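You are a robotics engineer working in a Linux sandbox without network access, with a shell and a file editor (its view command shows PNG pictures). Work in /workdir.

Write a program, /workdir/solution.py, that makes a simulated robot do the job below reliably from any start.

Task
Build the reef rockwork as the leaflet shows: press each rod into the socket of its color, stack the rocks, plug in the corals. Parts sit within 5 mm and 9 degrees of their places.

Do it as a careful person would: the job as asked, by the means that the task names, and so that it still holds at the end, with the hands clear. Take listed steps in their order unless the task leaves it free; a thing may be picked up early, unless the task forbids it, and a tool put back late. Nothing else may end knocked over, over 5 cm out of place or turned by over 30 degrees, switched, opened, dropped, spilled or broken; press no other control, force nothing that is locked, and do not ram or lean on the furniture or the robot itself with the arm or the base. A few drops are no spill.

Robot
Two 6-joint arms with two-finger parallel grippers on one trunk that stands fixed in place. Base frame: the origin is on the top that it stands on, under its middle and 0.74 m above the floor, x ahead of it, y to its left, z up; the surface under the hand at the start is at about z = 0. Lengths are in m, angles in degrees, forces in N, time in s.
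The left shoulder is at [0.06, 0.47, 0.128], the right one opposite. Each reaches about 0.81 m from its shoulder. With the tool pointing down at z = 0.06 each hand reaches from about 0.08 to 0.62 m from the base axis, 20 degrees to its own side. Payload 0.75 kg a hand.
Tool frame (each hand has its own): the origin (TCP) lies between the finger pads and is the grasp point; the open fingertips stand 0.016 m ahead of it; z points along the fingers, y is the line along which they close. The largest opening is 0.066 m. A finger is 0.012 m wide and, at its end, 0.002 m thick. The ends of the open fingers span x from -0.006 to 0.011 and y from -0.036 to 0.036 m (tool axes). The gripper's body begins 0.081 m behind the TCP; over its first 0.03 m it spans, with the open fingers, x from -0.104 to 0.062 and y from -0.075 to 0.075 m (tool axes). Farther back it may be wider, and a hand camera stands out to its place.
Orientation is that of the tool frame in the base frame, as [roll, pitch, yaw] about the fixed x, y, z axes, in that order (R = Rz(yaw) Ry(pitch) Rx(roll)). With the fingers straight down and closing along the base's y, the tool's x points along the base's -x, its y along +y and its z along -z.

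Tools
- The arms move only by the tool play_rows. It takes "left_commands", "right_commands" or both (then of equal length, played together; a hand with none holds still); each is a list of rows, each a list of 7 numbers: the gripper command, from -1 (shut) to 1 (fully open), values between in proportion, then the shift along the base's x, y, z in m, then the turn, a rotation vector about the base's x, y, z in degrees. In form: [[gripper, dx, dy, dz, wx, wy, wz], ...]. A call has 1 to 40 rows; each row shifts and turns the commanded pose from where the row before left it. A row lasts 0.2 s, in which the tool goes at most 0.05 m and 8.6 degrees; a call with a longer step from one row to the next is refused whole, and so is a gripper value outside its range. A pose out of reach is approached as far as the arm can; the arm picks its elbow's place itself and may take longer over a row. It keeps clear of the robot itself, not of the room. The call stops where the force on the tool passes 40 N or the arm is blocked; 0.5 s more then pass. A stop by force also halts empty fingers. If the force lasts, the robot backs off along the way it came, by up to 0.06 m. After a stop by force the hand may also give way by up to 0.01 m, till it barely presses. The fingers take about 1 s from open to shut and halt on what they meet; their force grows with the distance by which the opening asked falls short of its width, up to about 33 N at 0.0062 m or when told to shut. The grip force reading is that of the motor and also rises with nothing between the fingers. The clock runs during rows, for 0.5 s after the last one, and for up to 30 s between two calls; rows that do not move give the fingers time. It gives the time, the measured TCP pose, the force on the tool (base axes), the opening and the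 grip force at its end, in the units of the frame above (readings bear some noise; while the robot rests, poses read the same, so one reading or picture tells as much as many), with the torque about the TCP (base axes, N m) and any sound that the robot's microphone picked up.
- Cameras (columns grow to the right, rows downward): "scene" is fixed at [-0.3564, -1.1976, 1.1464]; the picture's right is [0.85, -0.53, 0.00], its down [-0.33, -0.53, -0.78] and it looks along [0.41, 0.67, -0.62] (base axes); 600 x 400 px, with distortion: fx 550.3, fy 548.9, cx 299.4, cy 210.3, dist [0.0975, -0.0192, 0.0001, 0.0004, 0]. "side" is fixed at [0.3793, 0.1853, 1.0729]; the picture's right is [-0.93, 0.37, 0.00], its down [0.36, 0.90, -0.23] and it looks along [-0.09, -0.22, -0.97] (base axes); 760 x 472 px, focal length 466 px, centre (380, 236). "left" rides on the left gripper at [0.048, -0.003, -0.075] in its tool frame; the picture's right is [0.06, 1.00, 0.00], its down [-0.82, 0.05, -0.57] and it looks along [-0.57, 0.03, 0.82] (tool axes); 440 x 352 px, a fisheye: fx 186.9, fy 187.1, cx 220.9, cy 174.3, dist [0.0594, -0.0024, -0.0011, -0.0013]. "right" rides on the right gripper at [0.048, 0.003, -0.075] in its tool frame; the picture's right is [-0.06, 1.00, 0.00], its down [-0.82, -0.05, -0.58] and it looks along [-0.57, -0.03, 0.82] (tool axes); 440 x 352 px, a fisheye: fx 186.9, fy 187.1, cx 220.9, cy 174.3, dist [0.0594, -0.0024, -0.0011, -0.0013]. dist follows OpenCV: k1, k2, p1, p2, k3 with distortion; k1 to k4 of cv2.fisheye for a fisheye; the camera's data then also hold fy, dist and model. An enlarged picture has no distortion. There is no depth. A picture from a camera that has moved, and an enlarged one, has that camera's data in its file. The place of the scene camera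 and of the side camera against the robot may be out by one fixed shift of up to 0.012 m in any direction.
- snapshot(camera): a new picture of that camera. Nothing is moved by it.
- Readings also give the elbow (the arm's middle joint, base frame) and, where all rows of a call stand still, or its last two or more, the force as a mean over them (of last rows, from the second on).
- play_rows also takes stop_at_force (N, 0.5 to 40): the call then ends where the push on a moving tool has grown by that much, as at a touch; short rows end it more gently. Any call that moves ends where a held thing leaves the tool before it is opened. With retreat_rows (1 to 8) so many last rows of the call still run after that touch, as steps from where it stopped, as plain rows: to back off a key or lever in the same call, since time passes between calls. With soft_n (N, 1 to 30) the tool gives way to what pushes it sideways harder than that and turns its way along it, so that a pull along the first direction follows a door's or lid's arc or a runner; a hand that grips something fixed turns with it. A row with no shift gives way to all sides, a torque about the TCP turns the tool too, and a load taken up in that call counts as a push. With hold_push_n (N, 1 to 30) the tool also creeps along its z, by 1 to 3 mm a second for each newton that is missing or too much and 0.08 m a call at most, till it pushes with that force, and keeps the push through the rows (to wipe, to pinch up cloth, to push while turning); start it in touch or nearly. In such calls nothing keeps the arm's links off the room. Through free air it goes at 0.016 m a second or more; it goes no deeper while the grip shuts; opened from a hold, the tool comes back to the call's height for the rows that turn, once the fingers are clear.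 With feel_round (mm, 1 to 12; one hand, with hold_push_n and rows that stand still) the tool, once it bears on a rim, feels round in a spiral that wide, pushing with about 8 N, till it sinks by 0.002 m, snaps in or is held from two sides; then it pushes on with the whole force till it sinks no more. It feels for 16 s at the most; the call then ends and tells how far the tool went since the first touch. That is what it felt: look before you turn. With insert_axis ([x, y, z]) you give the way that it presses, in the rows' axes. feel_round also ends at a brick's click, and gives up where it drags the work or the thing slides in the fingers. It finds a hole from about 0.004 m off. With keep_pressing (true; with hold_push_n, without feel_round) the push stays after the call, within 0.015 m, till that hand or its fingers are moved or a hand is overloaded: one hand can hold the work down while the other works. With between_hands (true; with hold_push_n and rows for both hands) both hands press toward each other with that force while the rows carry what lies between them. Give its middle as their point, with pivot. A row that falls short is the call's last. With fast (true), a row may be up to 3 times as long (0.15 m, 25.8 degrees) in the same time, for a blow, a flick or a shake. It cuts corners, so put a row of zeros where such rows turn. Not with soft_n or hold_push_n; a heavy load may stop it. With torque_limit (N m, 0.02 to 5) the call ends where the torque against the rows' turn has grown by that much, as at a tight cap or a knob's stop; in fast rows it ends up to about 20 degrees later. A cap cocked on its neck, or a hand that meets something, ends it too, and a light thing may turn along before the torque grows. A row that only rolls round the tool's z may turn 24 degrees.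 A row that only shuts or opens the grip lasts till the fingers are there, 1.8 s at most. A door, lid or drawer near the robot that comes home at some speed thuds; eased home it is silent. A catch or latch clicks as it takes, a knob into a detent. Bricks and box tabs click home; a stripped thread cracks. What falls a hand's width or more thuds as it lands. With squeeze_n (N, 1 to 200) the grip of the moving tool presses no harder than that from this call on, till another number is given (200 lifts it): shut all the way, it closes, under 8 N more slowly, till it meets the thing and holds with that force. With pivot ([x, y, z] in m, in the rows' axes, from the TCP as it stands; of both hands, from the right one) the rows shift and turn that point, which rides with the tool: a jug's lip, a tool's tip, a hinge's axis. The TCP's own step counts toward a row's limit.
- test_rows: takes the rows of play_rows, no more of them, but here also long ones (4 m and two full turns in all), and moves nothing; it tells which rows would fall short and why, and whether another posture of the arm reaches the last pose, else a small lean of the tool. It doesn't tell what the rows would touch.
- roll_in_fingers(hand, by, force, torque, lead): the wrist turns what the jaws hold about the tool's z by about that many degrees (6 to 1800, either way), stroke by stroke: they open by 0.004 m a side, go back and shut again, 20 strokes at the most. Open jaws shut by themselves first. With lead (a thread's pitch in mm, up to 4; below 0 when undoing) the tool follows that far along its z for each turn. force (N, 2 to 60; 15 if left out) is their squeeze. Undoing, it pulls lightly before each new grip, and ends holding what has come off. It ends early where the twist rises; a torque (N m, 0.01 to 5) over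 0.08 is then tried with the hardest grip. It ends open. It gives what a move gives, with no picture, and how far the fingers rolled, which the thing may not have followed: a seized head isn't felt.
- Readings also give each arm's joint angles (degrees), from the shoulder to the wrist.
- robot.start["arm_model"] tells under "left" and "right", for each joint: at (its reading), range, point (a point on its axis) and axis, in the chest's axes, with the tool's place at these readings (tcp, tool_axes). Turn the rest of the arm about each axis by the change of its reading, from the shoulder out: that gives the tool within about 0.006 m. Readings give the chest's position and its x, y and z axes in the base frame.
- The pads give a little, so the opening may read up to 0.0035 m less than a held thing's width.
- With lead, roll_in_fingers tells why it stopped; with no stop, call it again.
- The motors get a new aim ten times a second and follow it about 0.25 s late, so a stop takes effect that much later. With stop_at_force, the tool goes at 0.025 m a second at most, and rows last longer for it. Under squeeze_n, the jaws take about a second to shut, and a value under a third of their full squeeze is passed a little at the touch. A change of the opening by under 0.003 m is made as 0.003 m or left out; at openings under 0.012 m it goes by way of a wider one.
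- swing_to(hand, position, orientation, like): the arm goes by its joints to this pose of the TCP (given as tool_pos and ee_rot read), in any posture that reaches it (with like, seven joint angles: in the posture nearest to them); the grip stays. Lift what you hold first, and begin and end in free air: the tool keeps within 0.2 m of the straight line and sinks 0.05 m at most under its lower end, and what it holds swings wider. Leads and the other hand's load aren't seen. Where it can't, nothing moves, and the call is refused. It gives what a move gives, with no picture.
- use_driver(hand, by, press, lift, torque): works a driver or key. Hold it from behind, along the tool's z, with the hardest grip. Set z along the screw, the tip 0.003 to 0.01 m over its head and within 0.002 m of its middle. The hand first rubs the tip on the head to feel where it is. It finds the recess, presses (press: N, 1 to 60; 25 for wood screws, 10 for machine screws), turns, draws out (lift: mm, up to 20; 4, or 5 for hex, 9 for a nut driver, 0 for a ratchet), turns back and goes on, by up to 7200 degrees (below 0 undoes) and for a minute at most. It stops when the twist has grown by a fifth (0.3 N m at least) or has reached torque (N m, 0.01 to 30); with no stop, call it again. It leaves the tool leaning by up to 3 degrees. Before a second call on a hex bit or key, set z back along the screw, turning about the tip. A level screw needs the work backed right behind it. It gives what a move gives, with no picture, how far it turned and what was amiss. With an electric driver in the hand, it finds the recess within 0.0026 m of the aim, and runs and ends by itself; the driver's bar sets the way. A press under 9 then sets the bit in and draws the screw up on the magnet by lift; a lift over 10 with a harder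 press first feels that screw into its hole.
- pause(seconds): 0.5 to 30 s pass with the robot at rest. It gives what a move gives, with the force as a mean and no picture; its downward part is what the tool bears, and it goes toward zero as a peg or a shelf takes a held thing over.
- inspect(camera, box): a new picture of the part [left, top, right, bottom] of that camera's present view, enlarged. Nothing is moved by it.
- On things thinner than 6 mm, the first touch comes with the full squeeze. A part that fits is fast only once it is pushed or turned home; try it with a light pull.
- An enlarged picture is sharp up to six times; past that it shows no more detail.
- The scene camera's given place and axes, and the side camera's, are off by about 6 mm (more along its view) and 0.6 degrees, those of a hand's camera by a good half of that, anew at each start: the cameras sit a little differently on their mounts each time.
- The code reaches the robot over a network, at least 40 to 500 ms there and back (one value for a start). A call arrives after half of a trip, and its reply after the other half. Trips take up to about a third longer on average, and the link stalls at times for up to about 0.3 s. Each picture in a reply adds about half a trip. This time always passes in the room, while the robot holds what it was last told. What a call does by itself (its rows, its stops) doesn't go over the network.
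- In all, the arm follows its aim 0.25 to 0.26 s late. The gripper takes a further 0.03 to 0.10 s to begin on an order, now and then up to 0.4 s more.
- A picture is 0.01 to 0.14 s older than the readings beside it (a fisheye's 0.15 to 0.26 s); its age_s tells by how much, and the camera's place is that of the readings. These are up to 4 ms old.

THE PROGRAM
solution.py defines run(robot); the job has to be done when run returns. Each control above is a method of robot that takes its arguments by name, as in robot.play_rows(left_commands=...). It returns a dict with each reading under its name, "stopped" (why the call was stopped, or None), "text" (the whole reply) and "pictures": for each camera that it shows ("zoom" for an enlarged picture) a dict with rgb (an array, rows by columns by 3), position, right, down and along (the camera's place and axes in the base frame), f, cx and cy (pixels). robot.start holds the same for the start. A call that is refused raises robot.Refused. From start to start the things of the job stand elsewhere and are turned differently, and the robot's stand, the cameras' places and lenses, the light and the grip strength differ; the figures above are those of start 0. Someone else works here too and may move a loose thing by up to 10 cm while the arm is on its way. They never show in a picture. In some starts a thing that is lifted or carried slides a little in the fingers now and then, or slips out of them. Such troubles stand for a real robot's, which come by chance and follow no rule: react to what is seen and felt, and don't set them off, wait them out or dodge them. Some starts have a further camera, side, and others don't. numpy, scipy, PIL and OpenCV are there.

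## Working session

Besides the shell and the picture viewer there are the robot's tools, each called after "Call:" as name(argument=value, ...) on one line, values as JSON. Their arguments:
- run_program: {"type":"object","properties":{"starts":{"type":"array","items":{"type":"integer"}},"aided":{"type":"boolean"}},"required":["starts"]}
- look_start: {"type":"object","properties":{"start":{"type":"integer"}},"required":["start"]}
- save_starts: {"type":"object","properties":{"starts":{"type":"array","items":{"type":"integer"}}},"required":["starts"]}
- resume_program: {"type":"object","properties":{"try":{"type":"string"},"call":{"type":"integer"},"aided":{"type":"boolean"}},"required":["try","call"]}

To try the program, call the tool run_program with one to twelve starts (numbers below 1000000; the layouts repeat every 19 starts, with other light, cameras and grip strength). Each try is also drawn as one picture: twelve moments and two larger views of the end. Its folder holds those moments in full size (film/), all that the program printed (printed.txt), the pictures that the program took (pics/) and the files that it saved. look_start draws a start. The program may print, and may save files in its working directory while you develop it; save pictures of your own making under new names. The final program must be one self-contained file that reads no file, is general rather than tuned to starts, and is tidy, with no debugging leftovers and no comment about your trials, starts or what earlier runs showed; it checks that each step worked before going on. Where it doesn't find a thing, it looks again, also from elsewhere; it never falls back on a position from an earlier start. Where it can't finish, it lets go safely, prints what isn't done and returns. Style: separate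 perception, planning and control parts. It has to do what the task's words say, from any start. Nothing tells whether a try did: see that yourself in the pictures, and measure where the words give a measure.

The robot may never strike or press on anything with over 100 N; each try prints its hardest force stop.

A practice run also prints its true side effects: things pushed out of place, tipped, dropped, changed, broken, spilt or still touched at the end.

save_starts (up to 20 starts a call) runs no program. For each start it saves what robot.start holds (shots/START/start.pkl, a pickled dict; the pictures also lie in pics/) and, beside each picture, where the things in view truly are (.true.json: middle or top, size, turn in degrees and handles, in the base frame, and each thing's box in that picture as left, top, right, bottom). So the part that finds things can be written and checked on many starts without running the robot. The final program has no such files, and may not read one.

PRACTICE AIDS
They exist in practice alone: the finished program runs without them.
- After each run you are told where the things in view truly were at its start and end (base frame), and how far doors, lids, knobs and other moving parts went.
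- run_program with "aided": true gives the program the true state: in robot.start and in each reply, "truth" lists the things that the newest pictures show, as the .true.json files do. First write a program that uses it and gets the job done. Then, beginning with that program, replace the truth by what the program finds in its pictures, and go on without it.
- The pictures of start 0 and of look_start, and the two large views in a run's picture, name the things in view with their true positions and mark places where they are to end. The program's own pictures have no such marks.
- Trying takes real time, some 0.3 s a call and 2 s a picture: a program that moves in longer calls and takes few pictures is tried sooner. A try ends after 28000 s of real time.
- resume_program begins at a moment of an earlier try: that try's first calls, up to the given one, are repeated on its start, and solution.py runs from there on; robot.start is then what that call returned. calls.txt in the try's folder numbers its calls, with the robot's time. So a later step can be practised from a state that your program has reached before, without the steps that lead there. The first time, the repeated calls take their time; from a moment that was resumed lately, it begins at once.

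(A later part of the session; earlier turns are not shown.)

```bash
cd /workdir/dev/src; cat 55_looks.py 60_grasps.py 70_arm.py 80_job.py; cd ..; cat harness.py exp_crude.py exp_shapes.py plot.py mont.py
```

```text
# =============================================================================
# Planning: where to look from
# =============================================================================

def polar_posture(model, heading, radius, height, pitch):
    """A posture given from the arm's base axis; headings and pitches in degrees, outward positive."""
    heading = rad(heading) * model.outward
    position = (*(model.shoulder[:2] + radius * np.array([np.cos(heading), np.sin(heading)])), height)
    return model.solve(pose(position, hand_rotation(heading, rad(pitch))))


REST = (10, 0.26, 0.3, -12)
SURVEY = (REST, (-5, 0.42, 0.3, 15), (-35, 0.26, 0.3, -12), (-80, 0.27, 0.3, -12),
          (-85, 0.42, 0.3, 10), (-55, 0.44, 0.3, 12))


def aimed_tools(model, target, rotations, distances, pixel=(220, 95)):
    """Tool poses that show a point at this pixel of the hand camera, from these distances."""
    mount = model.mount()
    ahead = mount[:3, 3] + np.multiply.outer(distances, mount[:3, :3] @ model.lens.rays(pixel))
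    return pose(target - np.einsum("...ij,...j->...i", rotations, ahead), rotations)


def calibration_postures(space, plate, count, generator):
    """Postures that show all three rings and together tell most about the arm's errors."""
    model, sockets, tries = space.model, apply(plate, SOCKETS), 1500
    rotations = hand_rotation(heading_of(plate[:3, 3] - model.shoulder) + generator.uniform(-2.2, 2.2, tries),
                              generator.uniform(-0.4, 0.9, tries), generator.uniform(-0.35, 0.35, tries))
    q, clear = space.admits(aimed_tools(model, sockets.mean(axis=0), rotations,
                                        generator.uniform(0.19, 0.36, tries)), room=0.025)
    q = q[(clear > 0) & (model.slack(q) > rad(6))]

    def pixels(errors):
        return model.lens.project(apply(inverse(model.camera(q - model.offsets, errors)), sockets))

    seen = pixels(model.errors)
    usable = np.all((seen[..., 1] > 30) & ((seen[..., 1] < 118) | (np.abs(seen[..., 0] - 220) < 30)), axis=1)
    slopes = np.stack([(pixels(model.errors + step) - seen).reshape(len(q), 6) / 0.003
                       for step in np.diag(0.01 * ERROR_SPREADS)], axis=-1)[usable]
    gains, q = np.swapaxes(slopes, 1, 2) @ slopes, q[usable]
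    known, chosen = np.eye(12), []
    for _ in range(min(count, len(q))):
        worth = np.linalg.slogdet(known + gains)[1]
        worth[chosen] = -np.inf
        chosen.append(int(np.argmax(worth)))
        known = known + gains[chosen[-1]]
    return sorted(q[chosen], key=lambda posture: posture[5])
# =============================================================================
# Planning: grasps
# =============================================================================

PAD = np.array([0.002, 0.0, 0.008])  # the point between the fingers that bears on a part


def pad_grasp(point, heading, pitch, roll=0.0):
    rotation = hand_rotation(heading, rad(pitch), rad(roll))
    return pose(np.asarray(point) - rotation @ PAD, rotation)


def grasps_of(part):
    """Tool poses in the part's frame, each with a cost."""
    if isinstance(part, Rod):
        return [(pad_grasp((0, 0, part.height - 0.022), 0.0, pitch), abs(pitch - 20) / 40)
                for pitch in (0, 10, 20, 30, 38, 45, 52)]
    if isinstance(part, Coral):
        return [(pad_grasp((0, 0, (PLUG_BOTTOM + PLUG_TOP) / 2 + 0.005), 0.0, pitch), abs(pitch - 20) / 40)
                for pitch in (0, 10, 20, 30, 38, 45, 52)]
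    return [(pad_grasp((0, 0, part.height / 2), heading, pitch, roll), abs(pitch - 5) / 40 + abs(roll) / 10)
            for heading in (0.0, np.pi) for pitch in (-25, -12, 0, 10, 20, 30, 40) for roll in (-8, 0, 8)]


def best_spins(space, part, frame, grasps, rise):
    """For each grasp, the best turn of the part about its axis at this frame and how good it is.

    The hand must be able to go straight up from there by `rise`; where it cannot, the merit is -inf.
    """
    frames = frame @ pose(rotation=about(2, part.spins))
    tools = (frames[None] @ np.array(grasps)[:, None]).reshape(-1, 4, 4)
    clear, slack = np.full(len(tools), 0.015), np.full(len(tools), rad(20))
    for height in np.linspace(0.0, rise, 4):
        live = clear > 0
        q, room = space.admits(shifted(tools[live], height * UP), room=0.001)
        clear[live], slack[live] = np.minimum(clear[live], room), np.minimum(slack[live], space.model.slack(q))
    q = space.model.solve(tools)
    merit = np.where(clear > 0, np.sqrt(np.abs(clear) / 0.015) * 2 + slack / rad(20)
                     - 0.3 * np.abs(q[:, 3]) - 0.1 * np.abs(q[:, 5]), -np.inf).reshape(len(grasps), -1)
    return frames[merit.argmax(axis=1)], merit.max(axis=1)
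# =============================================================================
# Control: one arm
# =============================================================================

STIFFNESS = np.array([240.0, 240.0, 215.0, 65.0, 65.0, 65.0])  # of the joints, in N m per radian
PICTURE_AGE = 0.4  # a picture lags the readings by less than this


class Trouble(Exception):
    """A step did not go as planned."""


class Arm:
    """Moves one arm in the calibrated frame and makes up for its joints' friction."""

    def __init__(self, robot, side):
        self.robot, self.side = robot, side
        self.model = ArmModel(robot.start, side)
        self.opening = FULL_GAP
        self.command = tool_of(robot.start, side)
        self.sag = np.zeros(6)  # command minus reading, without the friction's share
        self._read(robot.start)
        self.sense = np.zeros(6)  # the way each joint last turned, and where it then was
        self.mark = self.motors
        self.aimed = self.tool

    def _read(self, reply):
        self.reply = reply
        self.motors = self.model.solve(tool_of(reply, self.side))
        self.gap = reply[self.side + "_finger_gap"]

    @property
    def joints(self):
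        return self.motors + self.model.offsets

    @property
    def tool(self):
        return self.model.forward(self.joints)

    @property
    def friction(self):
        """By how much each joint trails its command."""
        stretch = norm(self.model.links(self.motors)[1][:2] - self.model.shoulder[:2])
        return rad([0.27, 0.2 + 0.7 * stretch, 0.41, 0.12, 0.1, 0.22])

    def _play(self, commands, still, **options):
        """Sends commanded poses as rows; tells why the robot stopped, if it did."""
        grip = float(np.clip(2 * self.opening / FULL_GAP - 1, -1.0, 1.0))
        commands = list(commands) + [commands[-1]] * still
        for first in range(0, len(commands), 40):
            rows = []
            for command in commands[first:first + 40]:
                step = difference(self.command, command)
                rows.append([grip, *step[:3].tolist(), *np.degrees(step[3:]).tolist()])
                self.command = command
            self._read(self.robot.play_rows(**{self.side + "_commands": rows}, **options))
            if self.reply["stopped"]:
                self.command = tool_of(self.reply, self.side)
                return self.reply["stopped"]
        return None

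    def _aim(self, aims, step, still=1, **options):
        """Commands joint vectors, with as many rows between them as keep the steps short."""
        rows = [self.model.solve(self.command)]
        for aim in aims:
            for count in itertools.count(1):
                piece = np.linspace(rows[-1], aim, count + 1)
                tools = self.model.forward(piece)
                steps = np.array([difference(a, b) for a, b in zip(tools, tools[1:])])
                if norm(steps[:, :3]).max() <= step and norm(steps[:, 3:]).max() <= rad(7.5):
                    break
            rows += list(piece[1:])
        return self._play(self.model.forward(np.array(rows[1:])), still, **options)

    def follow(self, route, step=0.03, free=True, bend=0.0, **options):
        """Passes through joint waypoints; `free` says that nothing is touched on the way."""
        friction, before, aims = self.friction, self.motors, []
        for waypoint in np.asarray(route) - self.model.offsets:
            moves = np.abs(waypoint - self.mark) > rad(0.15)
            self.sense = np.where(moves, np.sign(waypoint - self.mark), self.sense)
            self.mark = np.where(moves, waypoint, self.mark)
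            aims.append(waypoint + self.sag + self.sense * friction + bend)
        stopped = self._aim(aims, step, **options)
        if free and stopped:
            raise Trouble(f"the {self.side} arm was stopped: {stopped}")
        if free:
            self.sag += np.where(np.abs(self.motors - before) > rad(3), 0.8, 0.4) * (waypoint - self.motors)
        self.aimed = self.model.forward(route[-1])
        return stopped

    def line(self, target, step=0.02, **options):
        """Moves the tool straight to a pose."""
        whole = difference(self.aimed, target)
        count = int(max(norm(whole[:3]) / step, norm(whole[3:]) / rad(6))) + 1
        route = self.model.solve(np.array([nudged(self.aimed, whole * k / count) for k in range(1, count + 1)]))
        if np.abs(np.diff(np.vstack([self.joints, route]), axis=0)).max() > rad(45):
            raise Trouble(f"the {self.side} arm cannot go straight there")
        return self.follow(route, step=step + 0.012, **options)

    def settle(self, target, point=np.zeros(3), within=0.0006, tries=6):
        """Brings a point of the tool frame exactly over its place, ready to go straight down.

        The joints stick and slip, so each correction backs them off and brings them in again,
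        the way they will turn on the way down.
        """
        goal = self.model.solve(target) - self.model.offsets
        down = np.linalg.solve(self.model.jacobian(goal), np.r_[-0.01 * UP, 0, 0, 0])
        self.line(target)
        for attempt in range(tries):
            miss = apply(self.tool, point) - apply(target, point)
            sense = np.where(np.abs(down) > rad(0.15), np.sign(down), self.sense)
            if norm(miss * (1, 1, 0.5)) < within and np.all(sense == self.sense):
                break
            self.sense, self.mark = sense, goal
            aim, back = goal + self.sag + sense * self.friction, sense * (2 * self.friction + rad(0.5)) + 0.5 * down
            self._aim([aim - share * back for share in (1.0, 1.0, 0.67, 0.33, 0.0)], 0.04)
            self.sag += max(0.35, 0.7 - 0.1 * attempt) * (goal - self.motors)

    def push(self, target, point, force):
        """Aims at a pose and adds what bends the soft joints into a downward force at a point of the tool."""
        q = self.model.solve(target)
        wrench = np.r_[-force * UP, np.cross(target[:3, :3] @ point, -force * UP)]
        return self.follow([q], step=0.008, free=False, bend=self.model.jacobian(q).T @ wrench / STIFFNESS)

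    def set_fingers(self, opening, **options):
        self.opening = opening
        self._play([self.command], 1, **options)

    def look(self):
        time.sleep(PICTURE_AGE)
        return View(self.robot.snapshot(camera=self.side)["pictures"][self.side], self.model, self.gap)

    def look_at(self, points, margin=6.0):
        """An enlarged picture of the region that holds these points."""
        lens = self.model.lens
        pixels = lens.project(apply(inverse(self.model.camera(self.motors)), points))
        pixels = np.clip(pixels, 0, lens.size)
        middle = (pixels.min(axis=0) + pixels.max(axis=0)) / 2
        half = np.clip(np.ptp(pixels, axis=0).max() / 2 + margin, 30, 150)
        middle = np.clip(middle, half, lens.size - half)
        box = [int(v) for v in np.r_[middle - half, middle + half]]
        time.sleep(PICTURE_AGE)
        return View(self.robot.inspect(camera=self.side, box=box)["pictures"]["zoom"], self.model, self.gap)
# =============================================================================
# Control: the job
# =============================================================================

UNSURVEYED = [Block(pose((0.3, 0.0, 0.0)), (1.0, 1.0, 0.115)), Block(pose((0.75, 0.0, 0.0)), (0.3, 1.0, 0.24))]


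class Builder:
    def __init__(self, robot):
        self.robot = robot
        self.arms = [Arm(robot, side) for side in ("left", "right")]
        self.scene = Scene()
        self.generator = np.random.default_rng(0)
        self.surveyed = False

    def other(self, arm):
        return self.arms[1 - self.arms.index(arm)]

    def space(self, arm, gap=None, load=None, touched=(), without=()):
        other = self.other(arm)
        blocks = trunk_blocks([each.model for each in self.arms]) + arm_blocks(other.model, other.joints)
        blocks += self.scene.blocks([*touched, *without]) if self.surveyed else UNSURVEYED
        return Space(arm.model, blocks, arm.opening if gap is None else gap, load,
                     [block for thing in touched for block in thing.blocks()])

    def travel(self, arm, goal, **options):
        route = self.space(arm, **options).path(arm.joints, goal)
        if route is None:
            raise Trouble(f"the {arm.side} arm has no free way")
        arm.follow(route[1:])

    def rest(self, arm):
        self.travel(arm, polar_posture(arm.model, *REST))

    def survey_views(self, arm):
        views = []
        for posture in SURVEY:
            self.travel(arm, polar_posture(arm.model, *posture))
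            views.append(arm.look())
        return views

    def prepare(self):
        for arm in self.arms:
            self.rest(arm)
        self.views, sightings = [], []
        for arm in self.arms:
            views = self.survey_views(arm)
            self.views += views
            arm.model.cast = colour_cast(views)
            rings = [rings for rings in map(find_rings, views) if rings is not None]
            plate = plate_through(np.median(rings, axis=0))
            for posture in calibration_postures(self.space(arm), plate, 10, self.generator):
                self.travel(arm, posture)
                sightings += ring_sightings(arm.look_at(apply(plate, SOCKETS), 28))
            self.rest(arm)
        self.sightings = sightings
        self.scene.plate.frame, self.misses = calibrate([arm.model for arm in self.arms], sightings, plate)
        for arm in self.arms:
            arm.aimed = arm.tool
import sys,pickle,traceback; sys.path.insert(0,'/workdir/dev')
import sol
from sol import *
np.set_printoptions(suppress=True,linewidth=170,precision=2)
LOG={'calls':[],'views':[]}
class Spy:
    def __init__(s,r): s.r=r; s.start=r.start; s.Refused=r.Refused; s.truth={t['name']:t for t in r.start.get('truth',[])}; s.n=0
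    def __getattr__(s,k):
        f=getattr(s.r,k)
        def g(**kw):
            o=f(**kw); s.n+=1
            if k=='play_rows': LOG['calls'].append((s.n,kw,{x:y for x,y in o.items() if x not in ('pictures','truth')}))
            for t in o.get('truth',[]) or []: s.truth[t['name']]=t
            return o
        return g
def truth_frame(t):
    return flat_pose(*t['centre'][:2],rad(t['yaw']),t['centre'][2]-t['size'][2]/2)
def truth_scene(b,robot):
    sc=b.scene
    for p in sc.parts: p.frame=truth_frame(robot.truth[p.name])
    for h,n in zip(sc.holders,('rod holder','frag holder')): h.frame=truth_frame(robot.truth[n])
    if 'leaflet' in robot.truth: sc.leaflet.frame=truth_frame(robot.truth['leaflet'])
    b.surveyed=True
def keep(robot,tag,view,**kw):
    LOG['views'].append(dict(tag=tag,view=view,truth=dict(robot.truth),n=robot.n,**kw)); return view
def dump():
    for d in LOG['views']:
        for k in ('tones','clear'): d['view'].__dict__.pop(k,None)
    pickle.dump(LOG,open('log.pkl','wb'))
def overlay(view,contours,im=None,col=(255,0,0)):
    im=view.rgb.copy() if im is None else im
    for c in contours:
        for p in view.project(c.points): cv2.circle(im,tuple(int(x) for x in np.clip((p-.5)*16,-3e4,3e4)),10,col,-1,cv2.LINE_AA,4)
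    return im

_play0=Arm._play
def _play1(self,commands,still,**o):
    LOG.setdefault('aims',[]).append((getattr(self.robot,'n',0),self.side,self.model.solve(np.array(commands)))); return _play0(self,commands,still,**o)
Arm._play=_play1
import sys; sys.path.insert(0,'/workdir/dev')
from harness import *
def run(robot):
    robot=Spy(robot)
    try: main(robot)
    except Exception: print(traceback.format_exc()[-700:])
    dump()
def main(robot):
    b=Builder(robot); b.prepare(); truth_scene(b,robot); sc=b.scene
    LOG['sightings']=b.sightings; LOG['survey']=b.views; LOG['truth0']=dict(robot.truth)
    print('misses',np.percentile(b.misses*1e3,[50,90,100]),sc.plate.frame[:2,3]*1e3)
    for part in sc.parts:
        if part.frame is None or robot.truth[part.name]['tilt']>5: continue
        G,C=zip(*grasps_of(part)); goal=sc.plate.frame@part.seat
        rods=[r for r in sc.parts[:3] if r.colour in part.sockets]
        depth=SOCKET_DEPTH if isinstance(part,Rod) else PLUG_BOTTOM if isinstance(part,Coral) else max(r.seat[2,3]+r.height for r in rods)-part.seat[2,3]
        best=None
        for a in b.arms:
            sp=b.space(a,gap=part.opening,touched=[part])
            f1,m1=best_spins(sp,part,part.frame,G,.05); f2,m2=best_spins(sp,part,goal,G,depth+.012)
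            k=np.argmax(m1+m2-C); m=(m1+m2-C)[k]
            if best is None or m>best[0]: best=(m,a,G[k],f1[k],f2[k],k)
        m,a,g,part.frame,goal,k=best
        print(part.name,a.side,k,round(m,1),'call',robot.n)
        if m<-10: continue
        if b.other(a).tool[2,3]<.25: b.rest(b.other(a))
        a.set_fingers(part.opening); b.travel(a,a.model.solve(shifted(part.frame@g,.05*UP)))
        v=keep(robot,'pre',a.look_at(apply(part.frame,part.cloud),15),part=part.name,frame=part.frame)
        fit=fit_pose(part.contours,[v],part.frame,(.01,.01,.0005,.005,.005,.01)); e=difference(part.frame,fit.frame)[:2]*1e3
        part.frame=fit.frame; a.line(part.frame@g,free=False); 
        keep(robot,'open',a.look_at(apply(part.frame,part.cloud),10),part=part.name,frame=part.frame)
        a.set_fingers(0); a._play([a.command],5); held=inverse(a.tool)@part.frame
        keep(robot,'shut',a.look_at(apply(part.frame,part.cloud),10),part=part.name,frame=part.frame)
        a.line(shifted(a.aimed,.05*UP),step=.008,free=False); print(' pre',e,round(fit.agreement,2),'gap',a.gap,end=' ')
        load=np.c_[apply(held,part.spheres[:,:3]),part.spheres[:,3]]
        target=goal@inverse(held)
        b.travel(a,a.model.solve(shifted(target,(depth+.012)*UP)),load=load,without=[part])
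        v=keep(robot,'hand',a.look_at(apply(a.tool@held,part.cloud),10),part=part.name,frame=a.tool@held)
        fit=fit_pose(part.contours,[v],v.tool@held,(.003,.002,.001,.01,.01,.03),(.004,.002,.0015),axes=v.tool[:3,:3],pivot=apply(v.tool,PAD))
        h2=inverse(v.tool)@fit.frame; d=difference(held,h2); print('inhand',d[:3]*1e3,np.degrees(d[3:]),round(fit.agreement,2)); held=h2
        target=goal@inverse(held); tip=held[:3,3]
        a.settle(shifted(target,(depth+.003)*UP),tip)
        keep(robot,'hover',a.look(),part=part.name,frame=a.tool@held); t=robot.truth[part.name]
        print(' hover truth-est',(np.array(t['centre'])-apply(a.tool@held,UP*part.height/2))*1e3,t['tilt'],round(np.degrees(wrap(rad(t['yaw'])-heading_of(goal[:3,0])))))
        force=0; out=[]; top=20 if not isinstance(part,Rock) else 8
        for i in range(40):
            h=apply(a.tool,tip)[2]-goal[2,3]; lead=.004 if h>depth-.006 or h<.012 or force else .012
            a.push(shifted(target,(h-lead)*UP),tip,force); e=(apply(a.tool,tip)-goal[:3,3])*1e3
            extra=[l for l in a.reply['text'].split('\n') if not any(w in l for w in ('left','right','chest','time_s'))]
            out.append('%d:%.0f(%.1f %.1f %.1f)%s'%(force,a.reply[a.side+'_ft_force'][2],*e,extra or ''))
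            if h-e[2]/1e3<.001: force+=4
            if force>top: break
        print('  ',' '.join(out[:3]),'..',' '.join(out[3:][-7:]))
        a.push(a.tool,tip,0); a.set_fingers(part.opening); a._play([a.command],3)
        a.line(shifted(a.aimed,.06*UP),free=False)
        keep(robot,'after',a.look(),part=part.name,frame=goal); t=robot.truth[part.name]; tp=truth_frame(robot.truth['rock base plate'])
        print('   end',(apply(inverse(tp@part.seat),np.array(t['centre']))-UP*part.height/2)*1e3,t['tilt'],t['yaw']-robot.truth['rock base plate']['yaw'])
        part.frame=goal; part.placed=True
    for a in b.arms: b.rest(a)
import sys; sys.path.insert(0,'/workdir/dev')
from harness import *
def run(robot):
    robot=Spy(robot)
    try: main(robot)
    except Exception: print(traceback.format_exc()[-700:])
    dump()
def main(robot):
    b=Builder(robot); b.prepare(); truth_scene(b,robot); sc=b.scene
    LOG['sightings']=b.sightings; LOG['survey']=b.views; LOG['truth0']=dict(robot.truth)
    print('misses',np.percentile(b.misses*1e3,[50,90,100]),sc.plate.frame[:2,3]*1e3)
    rng=np.random.default_rng(1)
    for a in b.arms:
        m=a.model
        for part in sc.parts[3:]+sc.holders:
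            if (part.frame[1,3]>0)!=(a.side=='left'): continue
            N=2500; R=hand_rotation(rng.uniform(-np.pi,np.pi,N),rng.uniform(-.3,1.2,N),rng.uniform(-.4,.4,N))
            d=rng.uniform(.12,.17,N)+(.07 if part.size[0]>.1 else 0)
            tools=aimed_tools(m,part.middle,R,d,(220,90)); q,c=b.space(a).admits(tools,.022); ok=(c>0)&(m.slack(q)>rad(4)); q=q[ok]
            u=unit((tools[ok]@m.mount())[:,:3,3]-part.middle); q=q[u[:,2]>.4]; u=u[u[:,2]>.4]
            if not len(q): continue
            ch=[np.argmax(u[:,2])]
            for i in range(10 if isinstance(part,Rock) else 4): ch.append(np.argmax(norm(u[:,None]-u[ch]).min(1)))
            for k in sorted(ch,key=lambda k:q[k,5]):
                try: b.travel(a,q[k])
                except Trouble as e: print(e); continue
                box=apply(part.frame,np.array(list(itertools.product((-.45,.45),(-.45,.45),(0,1))))*part.size)
                keep(robot,'shape',a.look_at(box,12),part=part.name,frame=part.frame)
        b.rest(a)
import cv2,numpy as np
COL=[(255,0,0),(0,0,255),(0,150,0),(200,0,200),(0,150,200),(0,0,0)]
def plot(series,w=800,h=220,title='',scatter=False):
    im=np.full((h,w,3),255,np.uint8)
    series=[(np.arange(len(s)),np.asarray(s)) if not isinstance(s,tuple) else s for s in series]
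    xs=np.concatenate([s[0] for s in series]); ys=np.concatenate([s[1] for s in series])
    x0,x1,y0,y1=xs.min(),xs.max(),ys.min(),ys.max()
    f=lambda x,y:np.c_[45+(x-x0)/(x1-x0+1e-12)*(w-55),h-12-(y-y0)/(y1-y0+1e-12)*(h-30)].astype(np.int32)
    for y in np.linspace(y0,y1,5):
        p=f(np.array([x0]),np.array([y]))[0]; cv2.line(im,(45,int(p[1])),(w,int(p[1])),(220,220,220)); cv2.putText(im,'%.3g'%y,(0,int(p[1])+4),0,.38,(0,0,0))
    for c,(x,y) in zip(COL*3,series):
        p=f(np.asarray(x),np.asarray(y))
        if not scatter: cv2.polylines(im,[p],False,c,1,cv2.LINE_AA)
        for q in p: cv2.circle(im,tuple(int(v) for v in q),2,c,-1)
    cv2.putText(im,title+'  x %.3g..%.3g'%(x0,x1),(60,12),0,.45,(0,0,0)); return im
def grid(ims,cols,path):
    ims=list(ims)
    while len(ims)%cols: ims.append(ims[0]*0)
    cv2.imwrite(path,np.vstack([np.hstack(ims[i:i+cols]) for i in range(0,len(ims),cols)])[...,::-1])
import sys,cv2,numpy as np
def mont(files,out,cols=3,w=None,label=True):
    ims=[cv2.imread(f) if isinstance(f,str) else f for f in files]
    if w: ims=[cv2.resize(i,(w,int(i.shape[0]*w/i.shape[1])),interpolation=cv2.INTER_AREA if w<i.shape[1] else cv2.INTER_CUBIC) for i in ims]
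    H=max(i.shape[0] for i in ims);W=max(i.shape[1] for i in ims)
    rows=(len(ims)+cols-1)//cols
    o=np.zeros((rows*H,cols*W,3),np.uint8)
    for k,i in enumerate(ims):
        y,x=k//cols*H,k%cols*W
        o[y:y+i.shape[0],x:x+i.shape[1]]=i
        if label and isinstance(files[k],str): cv2.putText(o,files[k][-34:],(x+3,y+12),0,0.4,(0,255,255),1)
    cv2.imwrite(out,o)
if __name__=='__main__':
    mont(sys.argv[4:],sys.argv[1],int(sys.argv[2]),int(sys.argv[3]) or None)
```

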